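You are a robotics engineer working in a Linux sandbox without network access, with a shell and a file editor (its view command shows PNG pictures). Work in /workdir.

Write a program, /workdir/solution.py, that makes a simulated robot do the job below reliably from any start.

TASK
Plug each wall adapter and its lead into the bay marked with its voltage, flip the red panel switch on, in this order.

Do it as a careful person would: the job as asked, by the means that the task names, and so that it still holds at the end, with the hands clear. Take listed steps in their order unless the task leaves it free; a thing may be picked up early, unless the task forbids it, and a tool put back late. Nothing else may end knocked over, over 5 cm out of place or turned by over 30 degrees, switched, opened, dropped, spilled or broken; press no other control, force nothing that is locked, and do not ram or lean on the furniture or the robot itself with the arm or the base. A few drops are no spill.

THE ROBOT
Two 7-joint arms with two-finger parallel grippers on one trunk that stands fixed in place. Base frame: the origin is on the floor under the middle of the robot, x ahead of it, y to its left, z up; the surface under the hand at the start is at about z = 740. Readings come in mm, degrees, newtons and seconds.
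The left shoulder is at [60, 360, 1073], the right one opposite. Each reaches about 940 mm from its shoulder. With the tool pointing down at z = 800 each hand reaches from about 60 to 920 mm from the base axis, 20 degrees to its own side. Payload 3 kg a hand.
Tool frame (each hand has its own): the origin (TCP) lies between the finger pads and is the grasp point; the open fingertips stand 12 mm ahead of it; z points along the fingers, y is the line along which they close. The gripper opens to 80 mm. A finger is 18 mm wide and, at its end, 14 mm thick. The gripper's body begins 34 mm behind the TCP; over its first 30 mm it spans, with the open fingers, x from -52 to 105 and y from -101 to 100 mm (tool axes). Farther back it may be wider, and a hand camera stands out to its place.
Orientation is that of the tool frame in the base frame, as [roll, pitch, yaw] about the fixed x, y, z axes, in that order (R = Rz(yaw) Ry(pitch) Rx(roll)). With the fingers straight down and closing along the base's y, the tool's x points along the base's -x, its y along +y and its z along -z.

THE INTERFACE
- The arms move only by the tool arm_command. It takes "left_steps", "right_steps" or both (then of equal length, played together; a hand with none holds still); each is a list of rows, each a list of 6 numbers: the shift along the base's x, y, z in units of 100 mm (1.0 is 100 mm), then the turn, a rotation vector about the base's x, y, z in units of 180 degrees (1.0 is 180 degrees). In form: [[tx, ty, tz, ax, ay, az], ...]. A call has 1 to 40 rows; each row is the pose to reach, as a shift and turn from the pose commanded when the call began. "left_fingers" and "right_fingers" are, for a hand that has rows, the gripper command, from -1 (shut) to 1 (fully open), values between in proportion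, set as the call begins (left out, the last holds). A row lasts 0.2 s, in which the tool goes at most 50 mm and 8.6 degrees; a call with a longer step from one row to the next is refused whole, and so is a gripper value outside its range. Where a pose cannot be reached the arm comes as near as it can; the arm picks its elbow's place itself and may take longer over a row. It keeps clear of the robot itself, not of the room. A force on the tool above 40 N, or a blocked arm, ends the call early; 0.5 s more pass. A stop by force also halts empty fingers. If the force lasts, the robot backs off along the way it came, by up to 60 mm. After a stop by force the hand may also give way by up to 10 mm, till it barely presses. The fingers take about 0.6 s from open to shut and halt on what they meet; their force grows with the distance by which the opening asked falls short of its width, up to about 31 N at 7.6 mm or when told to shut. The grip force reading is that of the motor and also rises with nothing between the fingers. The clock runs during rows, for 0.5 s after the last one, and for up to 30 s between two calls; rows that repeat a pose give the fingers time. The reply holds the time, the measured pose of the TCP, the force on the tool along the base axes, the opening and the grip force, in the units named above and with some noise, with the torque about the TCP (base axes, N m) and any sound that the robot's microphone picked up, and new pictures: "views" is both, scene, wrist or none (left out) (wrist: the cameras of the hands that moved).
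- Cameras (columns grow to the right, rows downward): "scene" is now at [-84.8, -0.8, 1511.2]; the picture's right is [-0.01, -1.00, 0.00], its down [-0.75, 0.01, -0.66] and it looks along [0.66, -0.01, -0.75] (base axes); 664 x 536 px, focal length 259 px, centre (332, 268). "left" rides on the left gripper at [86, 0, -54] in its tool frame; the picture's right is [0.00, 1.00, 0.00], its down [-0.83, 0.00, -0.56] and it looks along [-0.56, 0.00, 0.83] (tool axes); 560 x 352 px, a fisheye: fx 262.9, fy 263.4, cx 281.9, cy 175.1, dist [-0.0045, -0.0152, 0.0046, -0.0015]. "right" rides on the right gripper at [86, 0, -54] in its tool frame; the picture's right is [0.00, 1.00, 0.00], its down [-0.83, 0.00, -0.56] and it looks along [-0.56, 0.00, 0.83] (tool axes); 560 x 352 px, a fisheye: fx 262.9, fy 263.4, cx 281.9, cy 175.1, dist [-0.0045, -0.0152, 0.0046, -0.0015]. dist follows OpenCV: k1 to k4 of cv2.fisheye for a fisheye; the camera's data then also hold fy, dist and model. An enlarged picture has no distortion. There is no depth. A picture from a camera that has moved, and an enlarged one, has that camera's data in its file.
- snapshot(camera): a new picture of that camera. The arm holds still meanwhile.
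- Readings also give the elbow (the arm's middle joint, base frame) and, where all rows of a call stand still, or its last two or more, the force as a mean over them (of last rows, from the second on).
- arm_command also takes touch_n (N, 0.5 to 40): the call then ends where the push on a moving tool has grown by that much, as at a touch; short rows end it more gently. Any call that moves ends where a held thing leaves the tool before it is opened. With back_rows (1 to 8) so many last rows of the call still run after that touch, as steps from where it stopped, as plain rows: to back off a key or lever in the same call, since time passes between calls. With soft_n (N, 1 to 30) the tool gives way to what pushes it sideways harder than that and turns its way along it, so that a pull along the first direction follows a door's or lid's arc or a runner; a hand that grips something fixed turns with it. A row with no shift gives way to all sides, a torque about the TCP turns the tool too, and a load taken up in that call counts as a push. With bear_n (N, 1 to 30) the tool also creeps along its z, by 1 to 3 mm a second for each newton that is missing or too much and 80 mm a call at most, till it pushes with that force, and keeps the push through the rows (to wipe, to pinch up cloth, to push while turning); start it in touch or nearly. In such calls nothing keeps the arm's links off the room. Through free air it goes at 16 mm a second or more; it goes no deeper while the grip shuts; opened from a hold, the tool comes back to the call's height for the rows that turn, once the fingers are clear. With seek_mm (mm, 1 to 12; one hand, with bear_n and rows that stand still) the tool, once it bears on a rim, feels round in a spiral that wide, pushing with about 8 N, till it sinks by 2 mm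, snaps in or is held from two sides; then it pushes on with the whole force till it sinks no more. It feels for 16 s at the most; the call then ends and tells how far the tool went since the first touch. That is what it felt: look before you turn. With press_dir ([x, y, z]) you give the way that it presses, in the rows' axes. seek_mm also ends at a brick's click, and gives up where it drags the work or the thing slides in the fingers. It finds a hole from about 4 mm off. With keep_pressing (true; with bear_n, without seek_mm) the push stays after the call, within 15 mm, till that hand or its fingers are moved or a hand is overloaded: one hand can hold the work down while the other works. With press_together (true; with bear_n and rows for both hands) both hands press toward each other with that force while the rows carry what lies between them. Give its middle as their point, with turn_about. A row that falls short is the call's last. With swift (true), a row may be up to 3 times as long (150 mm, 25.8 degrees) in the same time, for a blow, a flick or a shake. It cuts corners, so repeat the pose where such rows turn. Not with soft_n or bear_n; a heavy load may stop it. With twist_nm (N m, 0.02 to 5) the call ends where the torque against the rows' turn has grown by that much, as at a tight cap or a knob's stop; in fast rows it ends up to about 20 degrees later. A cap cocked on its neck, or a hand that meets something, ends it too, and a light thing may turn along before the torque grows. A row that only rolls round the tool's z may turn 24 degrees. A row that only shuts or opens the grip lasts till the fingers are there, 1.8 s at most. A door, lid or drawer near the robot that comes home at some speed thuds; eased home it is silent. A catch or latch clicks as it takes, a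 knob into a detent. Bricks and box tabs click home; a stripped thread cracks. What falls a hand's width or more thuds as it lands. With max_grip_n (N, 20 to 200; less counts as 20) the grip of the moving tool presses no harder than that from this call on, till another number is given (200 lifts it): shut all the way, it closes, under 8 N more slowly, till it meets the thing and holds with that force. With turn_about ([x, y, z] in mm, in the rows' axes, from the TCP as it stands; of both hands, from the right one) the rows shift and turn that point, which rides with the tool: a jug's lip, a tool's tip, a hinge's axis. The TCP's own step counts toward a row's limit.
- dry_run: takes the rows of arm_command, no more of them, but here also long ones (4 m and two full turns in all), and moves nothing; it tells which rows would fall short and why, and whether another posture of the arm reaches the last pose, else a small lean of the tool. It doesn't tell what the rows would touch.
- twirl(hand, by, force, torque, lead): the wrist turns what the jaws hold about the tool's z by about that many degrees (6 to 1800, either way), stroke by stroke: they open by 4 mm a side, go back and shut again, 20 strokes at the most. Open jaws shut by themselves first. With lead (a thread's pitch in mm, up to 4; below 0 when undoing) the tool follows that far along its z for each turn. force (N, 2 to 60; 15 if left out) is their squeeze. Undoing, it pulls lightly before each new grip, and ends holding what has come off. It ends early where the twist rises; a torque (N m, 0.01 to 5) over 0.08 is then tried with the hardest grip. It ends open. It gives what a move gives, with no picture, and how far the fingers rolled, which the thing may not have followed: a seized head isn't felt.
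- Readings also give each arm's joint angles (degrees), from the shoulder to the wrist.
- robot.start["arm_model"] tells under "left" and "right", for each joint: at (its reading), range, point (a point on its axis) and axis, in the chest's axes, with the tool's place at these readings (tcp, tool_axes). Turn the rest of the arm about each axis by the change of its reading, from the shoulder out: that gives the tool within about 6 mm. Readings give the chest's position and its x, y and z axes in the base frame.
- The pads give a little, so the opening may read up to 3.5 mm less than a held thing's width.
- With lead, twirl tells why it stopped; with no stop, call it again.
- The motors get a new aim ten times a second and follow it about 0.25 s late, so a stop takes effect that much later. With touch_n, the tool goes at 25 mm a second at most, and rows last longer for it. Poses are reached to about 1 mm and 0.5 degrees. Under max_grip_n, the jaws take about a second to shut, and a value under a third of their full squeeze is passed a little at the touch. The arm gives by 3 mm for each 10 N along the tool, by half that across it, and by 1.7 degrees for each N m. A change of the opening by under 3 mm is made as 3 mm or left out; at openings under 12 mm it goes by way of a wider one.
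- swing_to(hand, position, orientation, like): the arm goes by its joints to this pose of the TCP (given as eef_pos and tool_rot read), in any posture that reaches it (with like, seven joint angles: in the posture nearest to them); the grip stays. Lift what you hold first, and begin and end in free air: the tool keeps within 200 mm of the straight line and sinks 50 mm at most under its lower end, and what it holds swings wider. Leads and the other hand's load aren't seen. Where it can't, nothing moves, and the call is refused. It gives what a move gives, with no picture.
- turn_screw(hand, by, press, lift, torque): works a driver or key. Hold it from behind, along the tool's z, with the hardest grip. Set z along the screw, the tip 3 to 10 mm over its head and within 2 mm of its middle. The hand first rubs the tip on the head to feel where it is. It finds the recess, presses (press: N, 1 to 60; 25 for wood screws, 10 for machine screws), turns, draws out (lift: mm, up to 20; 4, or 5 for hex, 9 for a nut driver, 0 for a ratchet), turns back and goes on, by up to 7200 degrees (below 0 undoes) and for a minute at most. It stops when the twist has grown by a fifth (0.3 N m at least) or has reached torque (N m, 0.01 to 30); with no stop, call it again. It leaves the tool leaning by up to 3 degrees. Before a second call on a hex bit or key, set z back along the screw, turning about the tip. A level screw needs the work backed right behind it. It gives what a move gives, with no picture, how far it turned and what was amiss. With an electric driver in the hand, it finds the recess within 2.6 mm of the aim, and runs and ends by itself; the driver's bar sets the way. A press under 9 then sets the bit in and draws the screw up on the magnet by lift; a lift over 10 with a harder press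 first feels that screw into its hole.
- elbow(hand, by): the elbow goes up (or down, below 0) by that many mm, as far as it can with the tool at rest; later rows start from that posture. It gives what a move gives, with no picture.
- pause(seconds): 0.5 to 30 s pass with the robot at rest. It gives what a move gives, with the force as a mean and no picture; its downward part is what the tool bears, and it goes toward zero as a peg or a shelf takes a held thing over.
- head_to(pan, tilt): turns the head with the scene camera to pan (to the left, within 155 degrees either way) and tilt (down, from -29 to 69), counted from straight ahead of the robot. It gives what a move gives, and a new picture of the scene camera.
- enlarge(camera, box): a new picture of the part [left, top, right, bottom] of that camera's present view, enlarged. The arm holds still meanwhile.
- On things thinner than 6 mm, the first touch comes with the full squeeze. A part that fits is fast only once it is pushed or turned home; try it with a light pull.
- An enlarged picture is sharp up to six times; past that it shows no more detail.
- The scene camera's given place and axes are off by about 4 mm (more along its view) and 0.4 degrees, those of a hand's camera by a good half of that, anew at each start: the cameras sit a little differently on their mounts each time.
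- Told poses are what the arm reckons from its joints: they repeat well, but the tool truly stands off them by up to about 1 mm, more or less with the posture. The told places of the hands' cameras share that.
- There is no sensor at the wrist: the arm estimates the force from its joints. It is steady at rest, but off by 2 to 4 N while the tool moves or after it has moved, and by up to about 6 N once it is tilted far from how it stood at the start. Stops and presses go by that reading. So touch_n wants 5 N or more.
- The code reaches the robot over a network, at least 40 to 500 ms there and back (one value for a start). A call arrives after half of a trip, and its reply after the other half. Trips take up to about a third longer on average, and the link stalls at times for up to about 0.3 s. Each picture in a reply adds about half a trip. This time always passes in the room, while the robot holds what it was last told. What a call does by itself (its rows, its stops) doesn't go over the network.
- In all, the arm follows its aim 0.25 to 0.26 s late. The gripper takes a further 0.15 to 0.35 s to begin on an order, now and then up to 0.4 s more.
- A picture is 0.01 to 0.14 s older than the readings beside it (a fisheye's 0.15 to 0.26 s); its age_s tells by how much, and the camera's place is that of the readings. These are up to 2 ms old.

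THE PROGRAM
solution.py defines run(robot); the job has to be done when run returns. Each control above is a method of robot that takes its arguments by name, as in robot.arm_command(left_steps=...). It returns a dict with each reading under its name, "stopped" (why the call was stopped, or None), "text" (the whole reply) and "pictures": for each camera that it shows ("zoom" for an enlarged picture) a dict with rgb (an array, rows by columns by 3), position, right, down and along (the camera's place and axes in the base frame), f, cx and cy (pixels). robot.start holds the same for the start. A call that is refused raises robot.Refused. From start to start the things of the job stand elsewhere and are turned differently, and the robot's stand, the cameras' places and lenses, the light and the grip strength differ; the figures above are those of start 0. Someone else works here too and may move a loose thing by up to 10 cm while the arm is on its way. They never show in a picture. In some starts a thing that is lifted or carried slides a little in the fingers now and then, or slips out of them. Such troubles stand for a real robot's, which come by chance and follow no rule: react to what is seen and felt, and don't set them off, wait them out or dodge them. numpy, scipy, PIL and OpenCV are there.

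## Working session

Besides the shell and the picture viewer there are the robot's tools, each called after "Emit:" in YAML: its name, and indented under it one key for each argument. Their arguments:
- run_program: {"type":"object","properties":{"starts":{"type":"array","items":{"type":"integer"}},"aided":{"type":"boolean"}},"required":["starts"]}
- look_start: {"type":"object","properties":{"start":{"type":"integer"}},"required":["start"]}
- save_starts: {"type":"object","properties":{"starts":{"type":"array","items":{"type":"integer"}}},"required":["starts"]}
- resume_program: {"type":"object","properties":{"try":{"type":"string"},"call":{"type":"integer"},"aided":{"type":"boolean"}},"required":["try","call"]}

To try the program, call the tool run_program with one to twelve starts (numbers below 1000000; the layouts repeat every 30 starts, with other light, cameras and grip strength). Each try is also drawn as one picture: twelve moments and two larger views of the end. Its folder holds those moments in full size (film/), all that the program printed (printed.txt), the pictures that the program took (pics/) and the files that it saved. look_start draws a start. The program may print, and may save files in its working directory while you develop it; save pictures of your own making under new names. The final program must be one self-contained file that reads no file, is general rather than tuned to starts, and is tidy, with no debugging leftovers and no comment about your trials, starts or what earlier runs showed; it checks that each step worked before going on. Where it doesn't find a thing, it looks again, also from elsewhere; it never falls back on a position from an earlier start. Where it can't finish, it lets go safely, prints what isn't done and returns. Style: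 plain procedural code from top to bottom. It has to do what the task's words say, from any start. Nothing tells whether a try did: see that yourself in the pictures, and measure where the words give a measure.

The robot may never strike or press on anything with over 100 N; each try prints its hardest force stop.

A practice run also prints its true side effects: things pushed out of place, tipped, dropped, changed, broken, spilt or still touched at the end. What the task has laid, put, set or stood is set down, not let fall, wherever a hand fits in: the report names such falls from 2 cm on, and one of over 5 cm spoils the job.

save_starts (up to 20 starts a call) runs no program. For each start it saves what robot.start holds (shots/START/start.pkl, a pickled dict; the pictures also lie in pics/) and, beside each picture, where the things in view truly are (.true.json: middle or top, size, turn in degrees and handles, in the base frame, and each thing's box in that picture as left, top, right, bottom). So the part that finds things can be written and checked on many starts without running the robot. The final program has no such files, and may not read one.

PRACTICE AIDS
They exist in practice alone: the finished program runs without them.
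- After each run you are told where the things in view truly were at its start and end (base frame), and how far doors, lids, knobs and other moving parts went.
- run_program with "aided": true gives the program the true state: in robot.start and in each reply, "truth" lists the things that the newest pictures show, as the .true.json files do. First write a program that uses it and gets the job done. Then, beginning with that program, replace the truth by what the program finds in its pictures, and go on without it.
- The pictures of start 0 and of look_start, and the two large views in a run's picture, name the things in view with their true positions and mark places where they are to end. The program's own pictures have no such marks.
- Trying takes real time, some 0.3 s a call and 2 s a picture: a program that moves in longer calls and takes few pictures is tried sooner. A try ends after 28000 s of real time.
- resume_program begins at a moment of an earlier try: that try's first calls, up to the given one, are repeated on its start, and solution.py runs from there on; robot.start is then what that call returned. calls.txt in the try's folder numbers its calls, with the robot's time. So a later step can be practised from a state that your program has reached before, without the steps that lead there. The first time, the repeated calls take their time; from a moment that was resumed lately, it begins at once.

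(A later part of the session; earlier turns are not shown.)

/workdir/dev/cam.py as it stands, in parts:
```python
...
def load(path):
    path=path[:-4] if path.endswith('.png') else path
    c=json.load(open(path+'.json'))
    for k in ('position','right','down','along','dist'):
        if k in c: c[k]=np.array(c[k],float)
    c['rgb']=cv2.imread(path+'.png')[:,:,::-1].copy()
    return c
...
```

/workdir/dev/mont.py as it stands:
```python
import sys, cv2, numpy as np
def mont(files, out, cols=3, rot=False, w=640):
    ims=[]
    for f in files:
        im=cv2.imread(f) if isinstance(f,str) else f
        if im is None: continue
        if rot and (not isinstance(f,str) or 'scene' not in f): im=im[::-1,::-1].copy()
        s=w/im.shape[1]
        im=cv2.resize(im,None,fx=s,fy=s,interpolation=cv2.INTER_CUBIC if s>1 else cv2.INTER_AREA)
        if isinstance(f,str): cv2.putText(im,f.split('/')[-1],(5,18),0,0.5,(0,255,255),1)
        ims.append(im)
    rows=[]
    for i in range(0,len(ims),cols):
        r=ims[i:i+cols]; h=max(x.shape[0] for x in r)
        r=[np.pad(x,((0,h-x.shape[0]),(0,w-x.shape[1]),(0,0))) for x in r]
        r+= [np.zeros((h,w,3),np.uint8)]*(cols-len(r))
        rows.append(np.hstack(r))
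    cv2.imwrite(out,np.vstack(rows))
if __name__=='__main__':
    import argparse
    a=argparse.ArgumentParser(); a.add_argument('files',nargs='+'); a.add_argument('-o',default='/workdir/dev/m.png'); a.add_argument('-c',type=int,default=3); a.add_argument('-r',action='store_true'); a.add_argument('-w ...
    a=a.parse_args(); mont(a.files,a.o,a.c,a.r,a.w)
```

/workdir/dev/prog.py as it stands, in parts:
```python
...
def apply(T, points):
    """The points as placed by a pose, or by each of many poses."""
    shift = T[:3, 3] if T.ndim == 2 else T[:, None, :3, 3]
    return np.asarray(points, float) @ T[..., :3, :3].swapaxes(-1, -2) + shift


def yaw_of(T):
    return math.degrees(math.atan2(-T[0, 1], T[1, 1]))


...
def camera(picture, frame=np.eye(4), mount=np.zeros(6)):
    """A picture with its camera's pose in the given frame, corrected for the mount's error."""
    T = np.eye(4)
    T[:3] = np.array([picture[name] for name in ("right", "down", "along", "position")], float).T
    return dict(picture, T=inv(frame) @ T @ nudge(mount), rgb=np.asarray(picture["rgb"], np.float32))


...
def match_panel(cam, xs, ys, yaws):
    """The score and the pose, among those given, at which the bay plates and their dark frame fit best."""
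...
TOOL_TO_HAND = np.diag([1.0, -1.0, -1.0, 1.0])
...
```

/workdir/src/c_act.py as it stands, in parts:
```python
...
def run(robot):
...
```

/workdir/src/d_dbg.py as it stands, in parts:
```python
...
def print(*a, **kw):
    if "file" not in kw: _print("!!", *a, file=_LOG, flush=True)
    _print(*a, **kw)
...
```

View /workdir/dev/m.png

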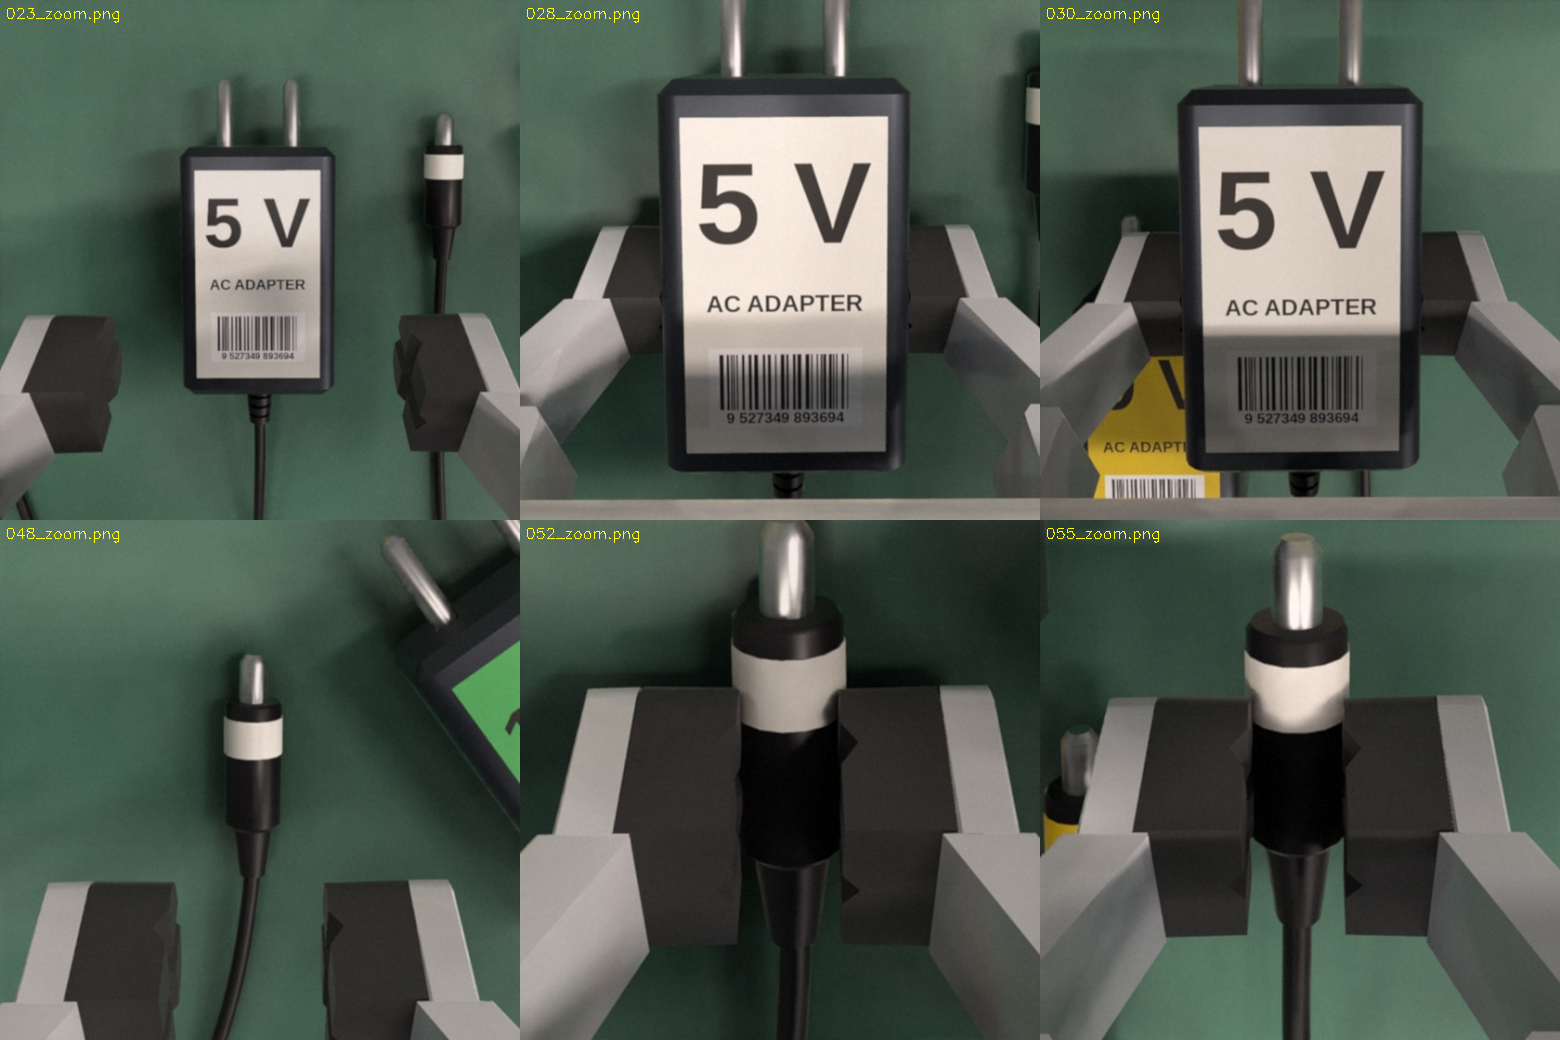

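```bash
cd /workdir && python3 -c "
import pickle
s=pickle.load(open('shots/0/start.pkl','rb'))
print([k for k in s])
import pprint; pprint.pprint(s['arm_model'],width=200)
import json
for i in range(20):
    t=json.load(open(f'shots/{i}/pics/000_scene.true.json'))
    t=t if isinstance(t,list) else t.get('things',t)
    s=pickle.load(open(f'shots/{i}/start.pkl','rb'))
    print(i,[ (x.get('middle'),) for x in t if 'switch' in x['name']], s['chest position'] if 'chest position' in s else '')
"; grep -n "SURVEY\|JOB\|HOLD\|TAKEN\|!!" runs/008_start1/log.txt | cut -c1-220 | head -40
```

```text
['stopped', 'text', 'time_s', 'left_eef_pos', 'left_tool_rot', 'left_ft_force', 'left_moment', 'left_width', 'left_grip_force', 'left_joint angles', 'left_elbow', 'right_eef_pos', 'right_tool_rot', 'right_ft_force', 'right_moment', 'right_width', 'right_grip_force', 'right_joint angles', 'right_elbow', 'chest position', 'chest axes', 'head pan, tilt', 'pictures', 'arm_model']
{'left': {'at': [6.73, -2.29, 2.51, 124.14, 0.11, 58.1, 9.17],
          'axis': [[0.0, 0.0, -1.0], [0.1173, 0.9931, 0.0], [0.0397, -0.0047, -0.9992], [0.1606, 0.987, 0.0017], [-0.8385, 0.1355, 0.5278], [0.1596, 0.9872, 0.0002], [-0.0008, 0.0, 1.0]],
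          'point': [[60.0, 360.0, 0.0], [60.0, 360.0, 0.0], [47.5, 361.5, 315.7], [128.8, 348.2, 319.0], [493.8, 289.1, 186.5], [493.8, 289.1, 186.5], [580.7, 275.0, 79.5]],
          'range': [[-164.0, 164.0], [-99.0, 99.0], [-164.0, 164.0], [6.0, 174.0], [-164.0, 164.0], [-33.0, 179.0], [-209.0, 119.0]],
          'slides': [False, False, False, False, False, False, False],
          'tcp': [580.8, 275.0, -20.5],
          'tool_axes': [[-1.0, 0.0002, -0.0008], [0.0002, 1.0, 0.0], [0.0008, 0.0, -1.0]]},
 'right': {'at': [9.71, 9.44, 4.53, 109.78, -0.84, 60.81, 14.62],
           'axis': [[0.0, 0.0, 1.0], [-0.1687, 0.9857, 0.0], [0.1617, 0.0277, 0.9865], [-0.2451, 0.9694, 0.013], [0.8448, 0.2201, -0.4877], [-0.252, 0.9677, 0.0002], [-0.0001, 0.0002, -1.0]],
           'point': [[60.0, -360.0, 0.0], [60.0, -360.0, 0.0], [111.1, -351.3, 311.7], [190.0, -331.1, 298.2], [553.6, -237.7, 183.0], [553.6, -237.7, 183.0], [638.8, -215.5, 76.0]],
           'range': [[-164.0, 164.0], [-99.0, 99.0], [-164.0, 164.0], [6.0, 174.0], [-164.0, 164.0], [-33.0, 179.0], [-209.0, 119.0]],
           'slides': [False, False, False, False, False, False, False],
           'tcp': [638.8, -215.5, -24.0],
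           'tool_axes': [[-1.0, 0.0005, 0.0001], [0.0005, 1.0, 0.0002], [-0.0001, 0.0002, -1.0]]}}
0 [(None,)] [-0.1, -0.2, 1072.9]
1 [(None,)] [-0.0, -0.1, 1072.8]
2 [(None,)] [0.2, 0.1, 1073.2]
3 [(None,)] [0.1, -0.0, 1072.9]
4 [(None,)] [-0.1, 0.0, 1072.8]
5 [(None,)] [0.0, 0.0, 1073.1]
6 [(None,)] [0.0, -0.2, 1073.2]
7 [(None,)] [-0.0, 0.2, 1072.9]
8 [(None,)] [-0.1, 0.2, 1073.0]
9 [(None,)] [-0.0, 0.0, 1073.0]
10 [(None,)] [-0.0, -0.1, 1073.0]
11 [(None,)] [-0.1, -0.1, 1072.9]
12 [(None,)] [-0.0, -0.1, 1073.0]
13 [(None,)] [0.1, -0.0, 1073.0]
14 [(None,)] [0.1, -0.0, 1073.2]
15 [(None,)] [0.1, -0.0, 1072.9]
16 [(None,)] [0.1, 0.1, 1073.2]
17 [(None,)] [-0.1, 0.2, 1072.9]
18 [(None,)] [0.1, 0.1, 1073.2]
19 [(None,)] [0.1, -0.0, 1073.1]
20:SURVEY A19(-115.2 178.8 14) A15(-81.4 58.8 -23) A12(-79.8 332.4 3) A9(-131.0 598.0 29) A5(-160.0 437.6 -1) P19(-85.0 129.7 13) P15(-96.8 2.8 -17) P12(-59.4 277.3 3) P9(-88.7 557.2 29) P5(-143.0 381.1 0) 
21:JOB ('P12', (False,)) for 12
28:TAKEN P12 (-59.1 276.5 745.6 y1.3 l-0.0 r0.0) grip (-4.3 -0.2 9.2 y0.8 l32.9 r-0.1)
37:SURVEY A19(-115.1 178.8 14) A15(-81.3 58.8 -23) A12(-79.8 332.4 3) A9(-131.0 597.9 29) A5(-160.0 437.6 -1) P19(-83.4 130.1 13) P15(-96.8 2.9 -17) P12(-146.8 274.0 18) P9(-88.7 557.3 29) P5(-143.0 381.2 0) 
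38:JOB ('A12', (True,)) for 12
45:TAKEN A12 (-81.0 331.9 754.0 y2.9 l-0.0 r0.0) grip (-10.0 0.1 4.1 y-0.5 l30.1 r-0.0)
48:HOLD A12 grip (-8.3 -0.0 5.0 y0.3 l24.2 r-0.0)
63:!! the adapter for bay 3 from the switch: it didn't find the socket
73:SURVEY A19(-115.1 178.8 14) A15(-81.3 58.8 -23) A12(-158.6 323.9 1) A9(-131.0 597.8 29) A5(-160.0 437.6 -1) P19(-83.4 130.1 13) P15(-96.8 2.8 -17) P12(-144.8 273.5 -1) P9(-88.7 557.2 29) P5(-143.0 381.2 -0) 
74:JOB ('A12', (True,)) for 12
81:TAKEN A12 (-160.5 324.4 754.0 y0.5 l-0.0 r0.0) grip (-11.2 0.1 4.5 y0.1 l29.9 r0.0)
84:HOLD A12 grip (-10.8 -0.3 4.5 y0.2 l28.4 r0.0)
99:SURVEY A19(-115.1 178.8 14) A15(-81.4 58.9 -23) A12*(-30.3 -0.2 0) A9(-131.0 598.0 29) A5(-160.0 437.6 -1) P19(-83.3 130.1 13) P15(-96.8 2.9 -17) P12(-144.7 271.5 3) P9(-88.7 557.3 29) P5(-143.0 381.2 -0) 
100:JOB ('P12', (True,)) for 12
107:TAKEN P12 (-145.2 271.9 745.6 y1.3 l-0.0 r0.0) grip (-5.0 -0.4 9.6 y0.3 l24.9 r0.3)
110:HOLD P12 grip (1.5 -0.4 21.9 y2.0 l20.7 r0.4)
125:!! the plug for bay 3 from the switch: it didn't find the socket
135:SURVEY A19(-115.1 178.8 14) A15(-81.3 58.8 -23) A12*(-30.4 -0.3 0) A9(-131.0 597.9 29) A5(-160.0 437.6 -1) P19(-83.3 130.1 13) P15(-96.8 2.8 -17) P12(-140.0 297.9 14) P9(-88.8 557.3 29) P5(-142.9 381.4 -1) 
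136:JOB ('P12', (True,)) for 12
143:TAKEN P12 (-140.6 297.5 745.6 y12.2 l-0.0 r0.0) grip (-6.0 0.0 9.4 y-2.6 l24.6 r-0.0)
146:HOLD P12 grip (-0.0 0.1 21.2 y-0.1 l21.8 r-0.1)
163:!! the plug for bay 3 from the switch: it didn't find the socket
173:SURVEY A19(-115.1 178.8 14) A15(-81.3 58.8 -23) A12*(-30.4 -0.3 0) A9(-131.0 597.9 29) A5(-160.0 437.6 -1) P19(-83.3 130.1 13) P15(-96.8 2.8 -17) P12(-147.8 324.8 35) P9(-88.6 557.2 29) P5(-143.0 381.1 0) 
174:JOB ('L12', (False,)) for 12
186:SURVEY A19(-115.1 178.8 14) A15(-81.3 58.8 -23) A12*(-30.4 -0.4 0) A9(-131.0 597.9 29) A5(-160.0 437.6 -1) P19(-83.3 130.1 13) P15(-96.8 2.8 -17) P12(-181.0 303.2 2) P9(-88.7 557.2 29) P5(-142.9 381.2 -0) 
187:JOB ('L12', (False,)) for 12
199:SURVEY A19(-115.1 178.8 14) A15(-81.4 58.8 -23) A12*(-30.4 -0.4 0) A9(-131.0 597.8 29) A5(-160.0 437.5 -1) P19(-83.3 130.1 13) P15(-96.8 2.8 -17) P12(-219.0 303.2 4) P9(-88.3 557.3 29) P5(-143.0 381.1 0) 
200:JOB ('L12', (False,)) for 12
212:SURVEY A19(-115.1 178.8 14) A15(-81.3 58.8 -23) A12*(-30.4 -0.3 0) A9(-131.0 597.9 29) A5(-160.0 437.6 -1) P19(-83.3 130.1 13) P15(-96.8 2.8 -17) P12(-257.7 301.3 4) P9(-88.7 557.3 29) P5(-143.0 381.1 0) 
213:JOB ('L12', (False,)) for 12
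225:SURVEY A19(-115.1 178.8 14) A15(-81.3 58.9 -23) A12*(-30.4 -0.3 0) A9(-131.0 597.9 29) A5(-160.0 437.6 -1) P19(-83.3 130.1 13) P15(-96.8 2.9 -17) P12(-292.1 300.5 2) P9(-88.5 557.4 29) P5(-143.0 381.1 -0) 
226:JOB ('L12', (False,)) for 12
229:!! the lead for bay 3 from the switch: no free stretch of it shows
235:SURVEY A19(-115.1 178.8 14) A15(-81.4 58.9 -23) A12*(-30.4 -0.3 0) A9(-131.0 597.9 29) A5(-160.0 437.6 -1) P19(-83.4 130.1 13) P15(-96.8 2.9 -17) P12(-292.2 300.5 2) P9(-88.6 557.2 29) P5(-143.0 381.1 -0) 
236:JOB ('P12', (True,)) for 12
243:TAKEN P12 (-292.6 302.1 745.6 y0.2 l-0.0 r0.0) grip (-5.4 -0.3 9.4 y2.2 l25.2 r-0.1)
246:HOLD P12 grip (-2.1 -0.4 17.5 y3.4 l22.4 r0.1)
263:!! the plug for bay 3 from the switch: it didn't find the socket
273:SURVEY A19(-115.1 178.8 14) A15(-81.3 58.8 -23) A12*(-30.4 -0.3 0) A9(-131.0 597.9 29) A5(-160.0 437.6 -1) P19(-85.2 129.7 13) P15(-96.8 2.8 -17) P12(-146.4 299.2 23) P9(-88.7 557.2 29) P5(-143.0 381.3 -0) 
274:JOB ('L12', (False,)) for 12
```

```bash
cd /workdir && cat > dev/pk.py <<'E'
"""pk.py RUN call call ...: montage of the pictures taken at these calls"""
import sys,re,glob,subprocess,os
def pics(run):
    calls=[int(l.split()[0]) for l in open(f'runs/{run}/log.txt') if re.match(r'\s+\d+ enlarge',l)]
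    files=sorted(glob.glob(f'runs/{run}/pics/*_zoom.png'),key=lambda f:int(os.path.basename(f).split('_')[0]))
    return dict(zip(calls,files))
if __name__=='__main__':
    p=pics(sys.argv[1]); a=sys.argv[2:]
    opts=[x for i,x in enumerate(a) if x.startswith('-') or (i and a[i-1].startswith('-'))]
    cs=[x for i,x in enumerate(a) if not(x.startswith('-') or (i and a[i-1].startswith('-')))]
    subprocess.run(['python3','dev/mont.py',*[p[int(c)] for c in cs],*opts])
E
sed -n 38,100p runs/008_start1/log.txt | cut -c1-170; grep -B1 "TAKEN A\|HOLD A" runs/008_start1/log.txt | cut -c1-120
```

```text
JOB ('A12', (True,)) for 12
  30 t54 arm l (-89.4 332.5 820.3 y2.7 l30.2 r0.1) F [0.3, 0.0, 0.4] w 53.0 q [62, 36, -34, 129, -3, -5, -135] {'left_fingers': 0.32499999999999996} 
  31 enlarge {'camera': 'left', 'box': [184, 96, 374, 318]} 
  32 t56 arm l (-91.3 331.3 792.9 y3.2 l29.7 r0.0) F [1.0, -0.3, 1.5] w 53.0 q [60, 40, -32, 128, -3, -6, -133]  
  33 t58 arm l (-90.9 331.6 757.9 y2.7 l30.1 r0.1) F [1.0, -0.4, 0.6] w 53.0 q [58, 46, -30, 126, -3, -10, -132] {'touch_n': 9} 
  34 t59 arm l (-90.9 331.7 758.1 y2.7 l30.1 r-0.0) F [0.8, 0.0, 0.7] w 41.8 q [58, 45, -30, 126, -3, -10, -132] {'left_fingers': -1.0} 
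  35 enlarge {'camera': 'left', 'box': [186, 126, 367, 352]} 
TAKEN A12 (-81.0 331.9 754.0 y2.9 l-0.0 r0.0) grip (-10.0 0.1 4.1 y-0.5 l30.1 r-0.0)
  36 t62 arm l (-84.1 336.4 795.1 y-0.6 l30.1 r-0.0) F [0.5, -1.1, -0.1] w 41.8 q [56, 39, -30, 128, -11, -9, -132]  
  37 enlarge {'camera': 'left', 'box': [179, 119, 371, 352]} 
HOLD A12 grip (-8.3 -0.0 5.0 y0.3 l24.2 r-0.0)
  38 t63 arm l (-62.9 337.2 784.9 y0.6 l24.1 r-0.1) F [1.0, -0.9, -1.0] w 41.8 q [45, 39, -20, 121, -7, 0, -139]  
  39 t65 arm l (-58.5 337.0 784.6 y0.1 l24.2 r-0.1) F [-0.2, 0.7, -0.4] w 41.8 q [44, 39, -19, 121, -8, 0, -140] {'touch_n': 14} ["stopped in row 4 (left hand): the force
  40 t66 arm l (-63.2 337.1 786.9 y0.6 l24.1 r-0.1) F [0.7, -1.1, -1.6] w 41.8 q [45, 39, -20, 122, -8, 0, -139]  
  41 t66 arm l (-62.2 337.3 786.5 y0.1 l24.1 r-0.1) F [0.8, -0.1, -0.4] w 41.8 q [44, 39, -19, 121, -8, 0, -139]  
  42 t68 arm l (-58.7 336.1 785.8 y0.4 l24.0 r-0.0) F [1.0, -1.2, -0.7] w 41.8 q [44, 39, -19, 120, -8, 0, -139] {'touch_n': 14} ["stopped in row 4 (left hand): the force
  43 t69 arm l (-61.9 337.6 784.6 y0.3 l24.5 r0.1) F [1.3, 0.0, 0.0] w 41.8 q [45, 39, -20, 121, -8, 0, -138]  
  44 t70 arm l (-63.0 337.4 783.1 y0.4 l24.0 r0.0) F [0.6, 0.1, 0.0] w 41.8 q [44, 39, -19, 121, -8, 0, -139]  
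  45 t71 arm l (-58.7 336.5 782.6 y0.2 l23.7 r0.2) F [-0.5, -0.4, 0.5] w 41.8 q [43, 39, -19, 120, -9, 0, -139] {'touch_n': 14} ["stopped in row 4 (left hand): the force 
  46 t72 arm l (-62.1 338.8 785.9 y0.4 l24.3 r-0.2) F [0.8, -1.0, -0.6] w 41.8 q [44, 39, -19, 122, -9, 0, -138]  
  47 t73 arm l (-63.3 338.7 784.4 y0.4 l24.3 r-0.2) F [0.7, -1.1, -0.3] w 41.8 q [44, 39, -19, 122, -9, 0, -138]  
  48 t74 arm l (-58.7 337.9 784.8 y0.4 l24.3 r-0.2) F [0.2, -0.7, -2.1] w 41.8 q [43, 39, -19, 121, -9, 0, -138] {'touch_n': 14} ["stopped in row 4 (left hand): the force
  49 t75 arm l (-62.6 336.2 785.8 y0.2 l24.2 r0.3) F [1.6, 0.3, -1.0] w 41.6 q [45, 39, -20, 121, -9, 0, -138]  
  50 t76 arm l (-62.6 335.0 783.9 y0.4 l24.2 r-0.2) F [0.5, 0.2, -0.7] w 41.8 q [44, 39, -19, 121, -9, 0, -138]  
  51 t78 arm l (-58.5 334.9 784.9 y0.2 l24.1 r-0.1) F [-0.7, -1.1, -0.9] w 41.8 q [43, 39, -19, 120, -10, 0, -138] {'touch_n': 14} ["stopped in row 4 (left hand): the for
!! the adapter for bay 3 from the switch: it didn't find the socket
  52 t78 arm l (-69.9 335.7 785.1 y0.2 l24.2 r-0.1) F [1.9, -0.6, -0.2] w 41.8 q [45, 38, -20, 123, -10, 0, -137] {'touch_n': 30} 
SPOT (-160.0 324.0 754.0 y0.0 l-0.0 r0.0)
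  53 t81 arm l (-169.4 323.4 785.1 y0.2 l24.1 r-0.1) F [1.7, -0.9, -1.5] w 41.8 q [64, 33, -30, 138, -9, -7, -129]  
  54 t82 arm l (-168.4 324.4 762.1 y0.2 l24.2 r-0.1) F [0.8, 0.2, 2.3] w 41.8 q [62, 37, -29, 137, -9, -10, -128] {'touch_n': 8} ["stopped in row 1 (left hand): the force
  55 t83 arm l (-168.4 324.4 762.0 y0.2 l24.2 r-0.1) F [0.8, 0.1, 1.7] w 52.8 q [62, 37, -29, 137, -9, -10, -128] {'left_fingers': 0.32499999999999996} 
  56 t85 arm l (-168.5 324.3 864.9 y0.2 l24.2 r-0.1) F [0.5, -0.9, 1.0] w 52.8 q [72, 20, -40, 141, -14, 2, -129]  
  57 t88 arm l (-99.7 659.9 1050.5 y0.1 l25.0 r0.0) F [0.5, -0.7, 0.5] w 52.8 q [61, -24, -69, 139, -39, 29, -159]  
  58 enlarge {'camera': 'scene', 'box': [223, 212, 373, 332]} 
  59 enlarge {'camera': 'scene', 'box': [329, 222, 479, 351]} 
SURVEY A19(-115.1 178.8 14) A15(-81.3 58.8 -23) A12(-158.6 323.9 1) A9(-131.0 597.8 29) A5(-160.0 437.6 -1) P19(-83.4 130.1 13) P15(-96.8 2.8 -17) P12(-144.8 273.5 -1) P9
JOB ('A12', (True,)) for 12
  60 t94 arm l (-169.2 323.2 819.4 y0.7 l30.0 r-0.1) F [0.7, 0.0, 0.9] w 52.8 q [77, 34, -48, 139, -38, -9, -100] {'left_fingers': 0.32499999999999996} 
  61 enlarge {'camera': 'left', 'box': [182, 94, 373, 317]} 
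  62 t95 arm l (-170.1 324.7 793.5 y0.5 l29.9 r0.5) F [2.3, -0.7, 0.9] w 52.8 q [76, 39, -47, 138, -37, -12, -98]  
  63 t97 arm l (-171.1 324.8 758.4 y0.7 l29.9 r-0.1) F [1.1, -0.1, 0.3] w 52.8 q [76, 46, -45, 135, -34, -17, -96] {'touch_n': 9} 
  64 t99 arm l (-171.1 324.8 758.5 y0.7 l29.9 r0.0) F [2.0, -0.7, 0.4] w 41.8 q [76, 46, -46, 135, -34, -17, -96] {'left_fingers': -1.0} 
  65 enlarge {'camera': 'left', 'box': [188, 125, 368, 352]} 
TAKEN A12 (-160.5 324.4 754.0 y0.5 l-0.0 r0.0) grip (-11.2 0.1 4.5 y0.1 l29.9 r0.0)
  66 t101 arm l (-85.0 336.6 795.3 y-0.0 l30.0 r-0.1) F [1.4, -0.1, -0.3] w 41.8 q [54, 39, -33, 124, -43, -7, -103]  
  67 enlarge {'camera': 'left', 'box': [181, 117, 372, 352]} 
HOLD A12 grip (-10.8 -0.3 4.5 y0.2 l28.4 r0.0)
  68 t103 arm l (-65.2 337.4 784.6 y0.2 l28.6 r-0.2) F [0.7, -1.3, 0.0] w 41.8 q [46, 40, -26, 120, -43, -4, -105]  
  69 t103 arm l (-65.0 336.6 784.4 y0.2 l28.6 r-0.2) F [0.9, -0.8, 0.0] w 41.8 q [46, 40, -26, 120, -43, -4, -105]  
  70 t105 arm l (-60.2 335.2 784.5 y-0.1 l28.0 r0.3) F [-0.6, 0.5, 0.3] w 41.8 q [43, 40, -23, 118, -43, -2, -107] {'touch_n': 14} ["stopped in row 4 (left hand): the for
  71 t106 arm l (-64.3 337.5 785.8 y0.7 l28.6 r-0.2) F [2.1, -0.4, -0.1] w 41.8 q [46, 40, -26, 120, -43, -4, -105]  
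  72 t106 arm l (-65.5 337.1 785.4 y-0.1 l28.5 r0.4) F [0.6, 0.2, -0.1] w 41.8 q [46, 40, -26, 120, -44, -3, -105]  
  73 t108 arm l (-55.8 336.6 786.0 y0.1 l28.4 r-0.0) F [0.0, 0.1, -1.9] w 41.8 q [43, 40, -23, 118, -43, -2, -107] {'touch_n': 14} 
  74 t110 arm l (-41.5 336.5 785.0 y0.4 l28.3 r-0.2) F [-24.5, 3.1, 1.4] w 41.8 q [39, 41, -20, 115, -43, -1, -108] {'touch_n': 38} ['heard: snap']
  75 t111 pau l (-41.4 336.5 785.0 y0.4 l28.3 r-0.2) F [-24.6, 3.1, 1.4] w 41.8 q [39, 41, -20, 115, -43, -1, -108] {'seconds': 0.5} 
  76 t112 arm l (-41.4 336.5 785.0 y0.4 l28.3 r-0.2) F [-16.1, 2.4, -1.2] w 41.8 q [39, 41, -20, 115, -43, -1, -108] {'touch_n': 38} 
  77 t114 arm l (-41.4 336.6 785.0 y0.3 l28.3 r-0.1) F [0.0, -0.4, 0.0] w 52.8 q [39, 41, -20, 115, -43, -1, -108] {'left_fingers': 0.32499999999999996} 
  78 t115 arm l (-36.9 336.7 867.0 y0.3 l28.4 r-0.1) F [0.7, -0.4, 0.4] w 52.8 q [32, 29, -11, 119, -41, 8, -116]  
  79 t118 arm l (-100.2 660.2 1050.1 y0.4 l25.1 r-0.2) F [0.1, -0.4, 0.1] w 52.8 q [-2, -9, -4, 141, 5, 22, -190]  
  80 enlarge {'camera': 'scene', 'box': [223, 212, 373, 332]} 
  81 enlarge {'camera': 'scene', 'box': [329, 222, 479, 351]} 
SURVEY A19(-115.1 178.8 14) A15(-81.4 58.9 -23) A12*(-30.3 -0.2 0) A9(-131.0 598.0 29) A5(-160.0 437.6 -1) P19(-83.3 130.1 13) P15(-96.8 2.9 -17) P12(-144.7 271.5 3) P9(-
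JOB ('P12', (True,)) for 12
  35 enlarge {'camera': 'left', 'box': [186, 126, 367, 352]} 
TAKEN A12 (-81.0 331.9 754.0 y2.9 l-0.0 r0.0) grip (-10.0 0.1 4.1 y-0.5 l30.1 r-0.0)
--
  37 enlarge {'camera': 'left', 'box': [179, 119, 371, 352]} 
HOLD A12 grip (-8.3 -0.0 5.0 y0.3 l24.2 r-0.0)
--
  65 enlarge {'camera': 'left', 'box': [188, 125, 368, 352]} 
TAKEN A12 (-160.5 324.4 754.0 y0.5 l-0.0 r0.0) grip (-11.2 0.1 4.5 y0.1 l29.9 r0.0)
--
  67 enlarge {'camera': 'left', 'box': [181, 117, 372, 352]} 
HOLD A12 grip (-10.8 -0.3 4.5 y0.2 l28.4 r0.0)
--
  480 enlarge {'camera': 'right', 'box': [192, 137, 372, 352]} 
TAKEN A19 (-114.7 179.0 754.0 y13.9 l-0.0 r0.0) grip (-10.2 0.3 4.7 y0.3 l30.0 r-0.3)
--
  493 enlarge {'camera': 'right', 'box': [190, 137, 371, 352]} 
TAKEN A15 (-81.8 58.0 754.0 y-22.9 l-0.0 r0.0) grip (-9.9 0.3 4.0 y-0.1 l29.8 r-0.5)
--
  495 enlarge {'camera': 'right', 'box': [185, 132, 378, 352]} 
HOLD A15 grip (-9.0 0.6 4.8 y0.3 l30.6 r-0.5)
```

```bash
cd /workdir && python3 dev/pk.py 008_start1 35 37 65 67 493 495 -c 4 -w 440
```

```text
(no output)
```

View /workdir/dev/m.png

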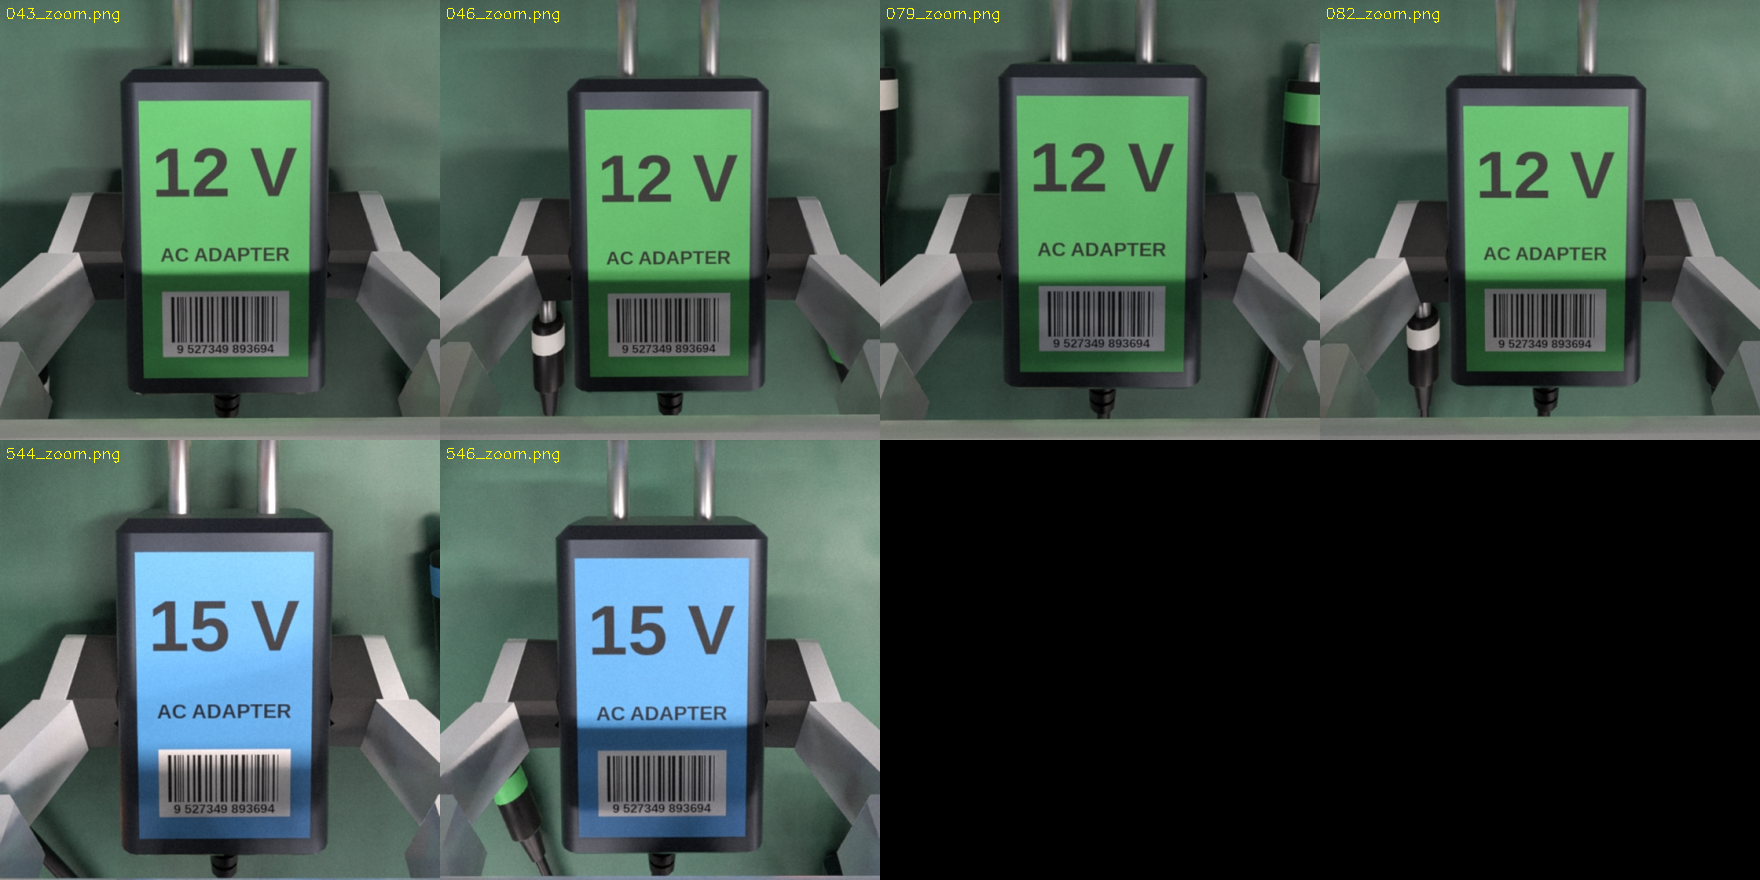

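```bash
cd /workdir && cat > dev/kin.py <<'E'
import pickle,sys,numpy as np
sys.path.insert(0,'dev')
from prog import *
S=pickle.load(open('shots/0/start.pkl','rb'));AM=S['arm_model'];CH=np.array([0,0,1073.])
def fk(hand,q):
    m=AM[hand];T=np.eye(4);pts=[]
    for a,p,q0,qi in zip(m['axis'],m['point'],m['at'],q):
        pts.append(apply(T,p)+CH)
        R=np.eye(4);R[:3,:3]=Rotation.from_rotvec(np.array(a)/norm(a)*(qi-q0),degrees=True).as_matrix();R[:3,3]=p-R[:3,:3]@p
        T=T@R
    E=np.eye(4);E[:3,:3]=np.array(m['tool_axes']).T;E[:3,3]=m['tcp']
    T=T@E;T[:3,3]+=CH
    return T@TOOL_TO_HAND,np.array(pts)
def ik(hand,T,like,w=np.ones(7)):
    lo,hi=np.array(AM[hand]['range']).T
    def e(q):
        F=fk(hand,q)[0]
        return np.r_[F[:3,3]-T[:3,3],Rotation.from_matrix(F[:3,:3]@T[:3,:3].T).as_rotvec(degrees=True)*3,0.02*w*(q-like)]
    r=least_squares(e,np.clip(like,lo+1,hi-1),bounds=(lo,hi))
    return r.x,norm(r.fun[:6])
def smin(hand,q):
    F0=fk(hand,q)[0];J=[]
    for i in range(7):
        d=np.zeros(7);d[i]=0.1;F=fk(hand,q+d)[0]
        J.append(np.r_[(F[:3,3]-F0[:3,3])/300,Rotation.from_matrix(F[:3,:3]@F0[:3,:3].T).as_rotvec()]/np.radians(.1))
    return np.linalg.svd(np.array(J))[1][-1]
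E
cat > dev/t13.py <<'E'
from kin import *
for i in range(20):
    s=pickle.load(open(f'shots/{i}/start.pkl','rb'))
    sc,F=match_panel(camera(s['pictures']['scene']), np.arange(560, 800, 8), np.arange(-500, 0, 5), range(-15, 16, 3))
    print(i,F[:2,3],round(yaw_of(F)),end=' | ')
print()
print(fk('left',np.array([-27, 47, 44, 125, -111, 30, -79]))[1].round())
print(fk('right',np.array([-27, 47, 44, 125, -111, 30, -79]))[0].round(2))
E
cd /workdir && PYTHONPATH=dev python3 dev/t13.py; grep " arm r" runs/008_start1/log.txt | cut -c1-150 | head -40
```

```text
  9 t16 arm r (-110.4 140.1 879.6 y-179.7 l-19.9 r0.1) F [0.6, -1.2, -0.2] w 80.0 q [26, 19, -1, 130, -32, 14, 55]  
  11 t20 arm r (-129.8 139.7 950.5 y-90.2 l-0.0 r-0.1) F [-0.7, -0.5, -0.3] w 80.0 q [5, 13, 22, 121, -6, 46, -57]  
  12 t23 arm r (-159.7 140.0 849.5 y-0.4 l45.1 r0.5) F [0.0, 0.4, 1.1] w 80.0 q [19, 18, 10, 133, -121, 26, -36]  
  14 t26 arm r (-100.0 -79.9 1050.1 y0.2 l25.1 r-0.1) F [-0.1, 0.3, -0.2] w 80.0 q [15, -9, -10, 141, -8, 22, -168]  
  475 t776 arm r (-124.7 176.5 820.0 y13.6 l30.0 r0.2) F [0.1, -0.1, 0.9] w 53.0 q [57, 35, -35, 125, -63, -11, -95] {'right_fingers': 0.3249999999999
  477 t777 arm r (-123.8 176.3 792.6 y14.1 l30.0 r0.1) F [-0.1, 0.0, 0.0] w 53.0 q [62, 42, -40, 124, -59, -17, -94]  ['stops so far: 4, the hardest a
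  478 t779 arm r (-125.1 176.6 758.4 y14.2 l30.0 r0.0) F [0.9, -0.7, 0.8] w 53.0 q [65, 50, -43, 122, -54, -22, -95] {'touch_n': 9} ['stops so far: 4,
  479 t781 arm r (-125.1 176.8 758.7 y14.0 l30.0 r-0.3) F [0.1, -1.2, 0.9] w 41.8 q [65, 50, -43, 122, -54, -21, -95] {'right_fingers': -1.0} ['stops 
  481 t783 arm r (-210.2 143.8 796.0 y0.5 l30.2 r-0.3) F [0.2, -0.7, -0.6] w 41.8 q [87, 42, -56, 143, -44, -18, -88]  ['stops so far: 4, the hardest 
  482 t786 arm r (-209.8 144.6 761.6 y0.2 l29.8 r-0.4) F [0.4, -0.1, 1.7] w 41.8 q [85, 49, -53, 141, -41, -22, -86] {'touch_n': 8} ['stops so far: 4,
  483 t787 arm r (-209.8 144.6 761.6 y0.2 l29.8 r-0.4) F [-0.1, -0.3, 0.2] w 52.8 q [85, 49, -53, 141, -41, -22, -86] {'right_fingers': 0.324999999999
  484 t788 arm r (-210.7 144.0 864.7 y0.3 l29.7 r-0.4) F [0.7, -0.7, -0.2] w 52.8 q [91, 23, -62, 146, -51, -4, -92]  ['stops so far: 4, the hardest a
  485 t791 arm r (-99.7 -79.5 1049.8 y-0.0 l25.2 r-0.1) F [0.8, 0.0, 1.0] w 52.8 q [75, -25, -70, 138, -49, 33, -140]  ['stops so far: 4, the hardest 
  488 t797 arm r (-90.6 63.4 820.2 y-23.0 l30.0 r0.3) F [-0.3, -0.9, 0.0] w 52.8 q [146, -42, -125, 125, -99, 46, -65] {'right_fingers': 0.32499999999
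  490 t798 arm r (-90.7 61.6 793.1 y-23.0 l30.0 r0.3) F [-0.3, 0.4, -0.5] w 52.8 q [146, -48, -125, 124, -104, 49, -63]  ['stops so far: 4, the hardes
  491 t800 arm r (-91.4 61.6 757.9 y-22.6 l29.8 r-0.5) F [-0.6, -0.7, -0.7] w 52.8 q [147, -54, -127, 122, -108, 51, -61] {'touch_n': 9} ['stops so fa
  492 t801 arm r (-91.4 61.8 758.0 y-22.6 l29.8 r-0.5) F [-0.2, -0.9, -0.6] w 41.8 q [147, -54, -127, 122, -109, 51, -61] {'right_fingers': -1.0} ['st
  494 t805 arm r (-84.4 225.3 794.9 y-0.1 l29.9 r-0.4) F [-1.1, -0.3, -0.6] w 41.8 q [157, -64, -118, 111, -109, 55, -81]  ['stops so far: 4, the hard
  496 t807 arm r (-63.3 225.7 785.3 y0.3 l30.5 r-0.3) F [-0.6, -0.7, -1.6] w 41.8 q [158, -68, -118, 107, -111, 55, -84]  ['stops so far: 4, the harde
  497 t808 arm r (-63.2 225.5 784.9 y0.3 l30.5 r-0.3) F [-0.7, -0.9, -1.8] w 41.8 q [158, -68, -118, 107, -111, 55, -84]  ['stops so far: 4, the harde
  498 t809 arm r (-53.6 225.3 783.2 y0.5 l30.5 r-0.8) F [-2.4, -1.4, -3.6] w 41.8 q [159, -69, -118, 105, -111, 55, -85] {'touch_n': 14} ['stops so fa
  499 t811 arm r (-39.1 225.6 784.0 y0.3 l30.2 r-0.6) F [-19.4, -5.1, -4.6] w 41.8 q [159, -70, -118, 102, -109, 55, -87] {'touch_n': 38} ['heard: sna
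  501 t813 arm r (-39.1 225.6 783.9 y0.4 l30.2 r-0.6) F [-11.9, -2.3, -5.5] w 41.8 q [159, -70, -118, 102, -110, 55, -87] {'touch_n': 38} ['stops so f
  502 t815 arm r (-39.0 225.5 784.0 y0.3 l30.3 r-0.5) F [-0.3, -0.1, 0.0] w 52.8 q [159, -70, -118, 102, -110, 55, -87] {'right_fingers': 0.3249999999
  503 t816 arm r (-35.1 225.6 866.8 y0.3 l30.7 r-0.5) F [0.0, -0.4, -0.2] w 52.8 q [155, -63, -111, 105, -102, 58, -92]  ['stops so far: 4, the hardes
  504 t819 arm r (-100.5 -80.2 1050.4 y-0.0 l25.2 r0.2) F [0.4, -0.9, -0.1] w 52.8 q [89, -56, -75, 135, -76, 58, -127]  ['stops so far: 4, the hardes
  507 t825 arm r (-107.2 7.1 816.8 y-35.4 l25.0 r-0.3) F [-0.3, -0.1, -0.1] w 17.9 q [130, -53, -112, 129, -98, 59, -63] {'right_fingers': -0.55} ['st
  509 t826 arm r (-106.5 7.0 789.2 y-35.4 l25.0 r-0.3) F [-0.7, -1.6, 0.7] w 17.9 q [132, -55, -116, 127, -102, 59, -61]  ['stops so far: 4, the harde
  510 t828 arm r (-108.2 7.6 754.8 y-35.3 l25.0 r0.3) F [-0.3, -1.6, 0.4] w 17.9 q [135, -59, -120, 126, -106, 58, -59] {'touch_n': 9} ['stops so far:
  511 t829 arm r (-108.2 7.5 754.8 y-35.3 l24.9 r0.3) F [-0.2, -1.9, 0.5] w 9.9 q [135, -59, -120, 126, -106, 58, -59] {'right_fingers': -1.0} ['stops
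  513 t833 arm r (-78.6 172.8 791.5 y1.0 l25.0 r0.3) F [-0.5, -0.9, -0.6] w 9.9 q [149, -64, -117, 114, -105, 52, -90]  ['stops so far: 4, the hardest
  515 t835 arm r (-26.7 173.4 802.9 y3.5 l22.6 r0.1) F [-1.0, 0.0, -0.2] w 9.9 q [151, -68, -116, 104, -98, 52, -102]  ['stops so far: 4, the hardest 
  516 t836 arm r (-26.6 173.6 803.1 y3.5 l22.6 r0.1) F [-2.4, -0.6, -0.2] w 9.9 q [151, -68, -116, 104, -98, 52, -102] {'touch_n': 14} ['stops so far:
  517 t837 arm r (-26.7 173.0 803.8 y4.0 l22.5 r0.1) F [-3.6, -2.0, -1.1] w 9.9 q [151, -68, -116, 104, -98, 52, -103]  ['stops so far: 4, the hardest
  518 t838 arm r (-26.8 173.3 804.3 y3.6 l22.7 r0.2) F [-4.1, -1.2, -2.0] w 9.9 q [151, -68, -116, 104, -98, 52, -102]  ['stops so far: 4, the hardest
  519 t839 arm r (-26.5 173.6 804.3 y3.6 l22.7 r0.2) F [-2.7, -0.5, -0.5] w 9.9 q [151, -68, -116, 104, -98, 52, -103] {'touch_n': 14} ['stops so far:
  520 t840 arm r (-26.9 173.7 801.6 y3.6 l22.8 r0.2) F [-1.9, 0.4, 0.0] w 9.9 q [151, -68, -116, 104, -98, 52, -102]  ['stops so far: 4, the hardest a
  521 t841 arm r (-26.7 173.6 801.5 y3.8 l22.1 r-0.2) F [-2.1, -0.4, -0.5] w 9.9 q [151, -68, -116, 104, -98, 52, -103] {'touch_n': 14} ['stops so far
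  522 t842 arm r (-26.8 174.5 802.2 y3.7 l23.1 r-0.1) F [-4.1, -1.2, -1.5] w 9.9 q [151, -68, -116, 104, -99, 52, -102]  ['stops so far: 4, the hardes
  523 t843 arm r (-26.5 175.2 803.3 y3.6 l22.3 r0.2) F [-3.9, -0.6, -1.2] w 9.9 q [151, -68, -116, 104, -98, 52, -103]  ['stops so far: 4, the hardestTraceback (most recent call last):
  File "/workdir/dev/t13.py", line 1, in <module>
    from kin import *
  File "/workdir/dev/kin.py", line 3, in <module>
    from prog import *
  File "/workdir/dev/prog.py", line 12, in <module>
    import cv2
ModuleNotFoundError: No module named 'cv2'
```

```bash
cd /workdir && python3 dev/t13.py
```

```text
0 [ 696. -235.] 0 | 1 [ 688. -240.] 0 | 2 [ 608. -245.] 0 | 3 [ 640. -125.] 0 | 4 [ 656. -295.] 0 | 5 [ 688. -280.] 0 | 6 [ 648. -295.] 0 | 7 [ 688. -235.] 0 | 8 [ 584. -235.] 0 | 9 [ 696. -235.] 0 | 10 [ 688. -290.] 0 | 11 [ 592. -285.] 0 | 12 [ 696. -240.] 0 | 13 [ 696. -330.] 0 | 14 [ 736. -285.] 0 | 15 [ 640. -185.] 0 | 16 [ 592. -230.] 0 | 17 [ 688. -290.] 0 | 18 [ 688. -235.] 0 | 19 [ 744. -295.] 0 | 
[[  60.  360. 1073.]
 [  60.  360. 1073.]
 [ 266.  465. 1288.]
 [ 328.  432. 1245.]
 [ 501.  238.  951.]
 [ 501.  238.  951.]
 [ 524.  149.  847.]]
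[[ 9.0000e-01 -9.0000e-02 -4.3000e-01  5.6683e+02]
 [ 8.0000e-02  1.0000e+00 -4.0000e-02 -1.4532e+02]
 [ 4.3000e-01  0.0000e+00  9.0000e-01  7.5668e+02]
 [ 0.0000e+00  0.0000e+00  0.0000e+00  1.0000e+00]]
```

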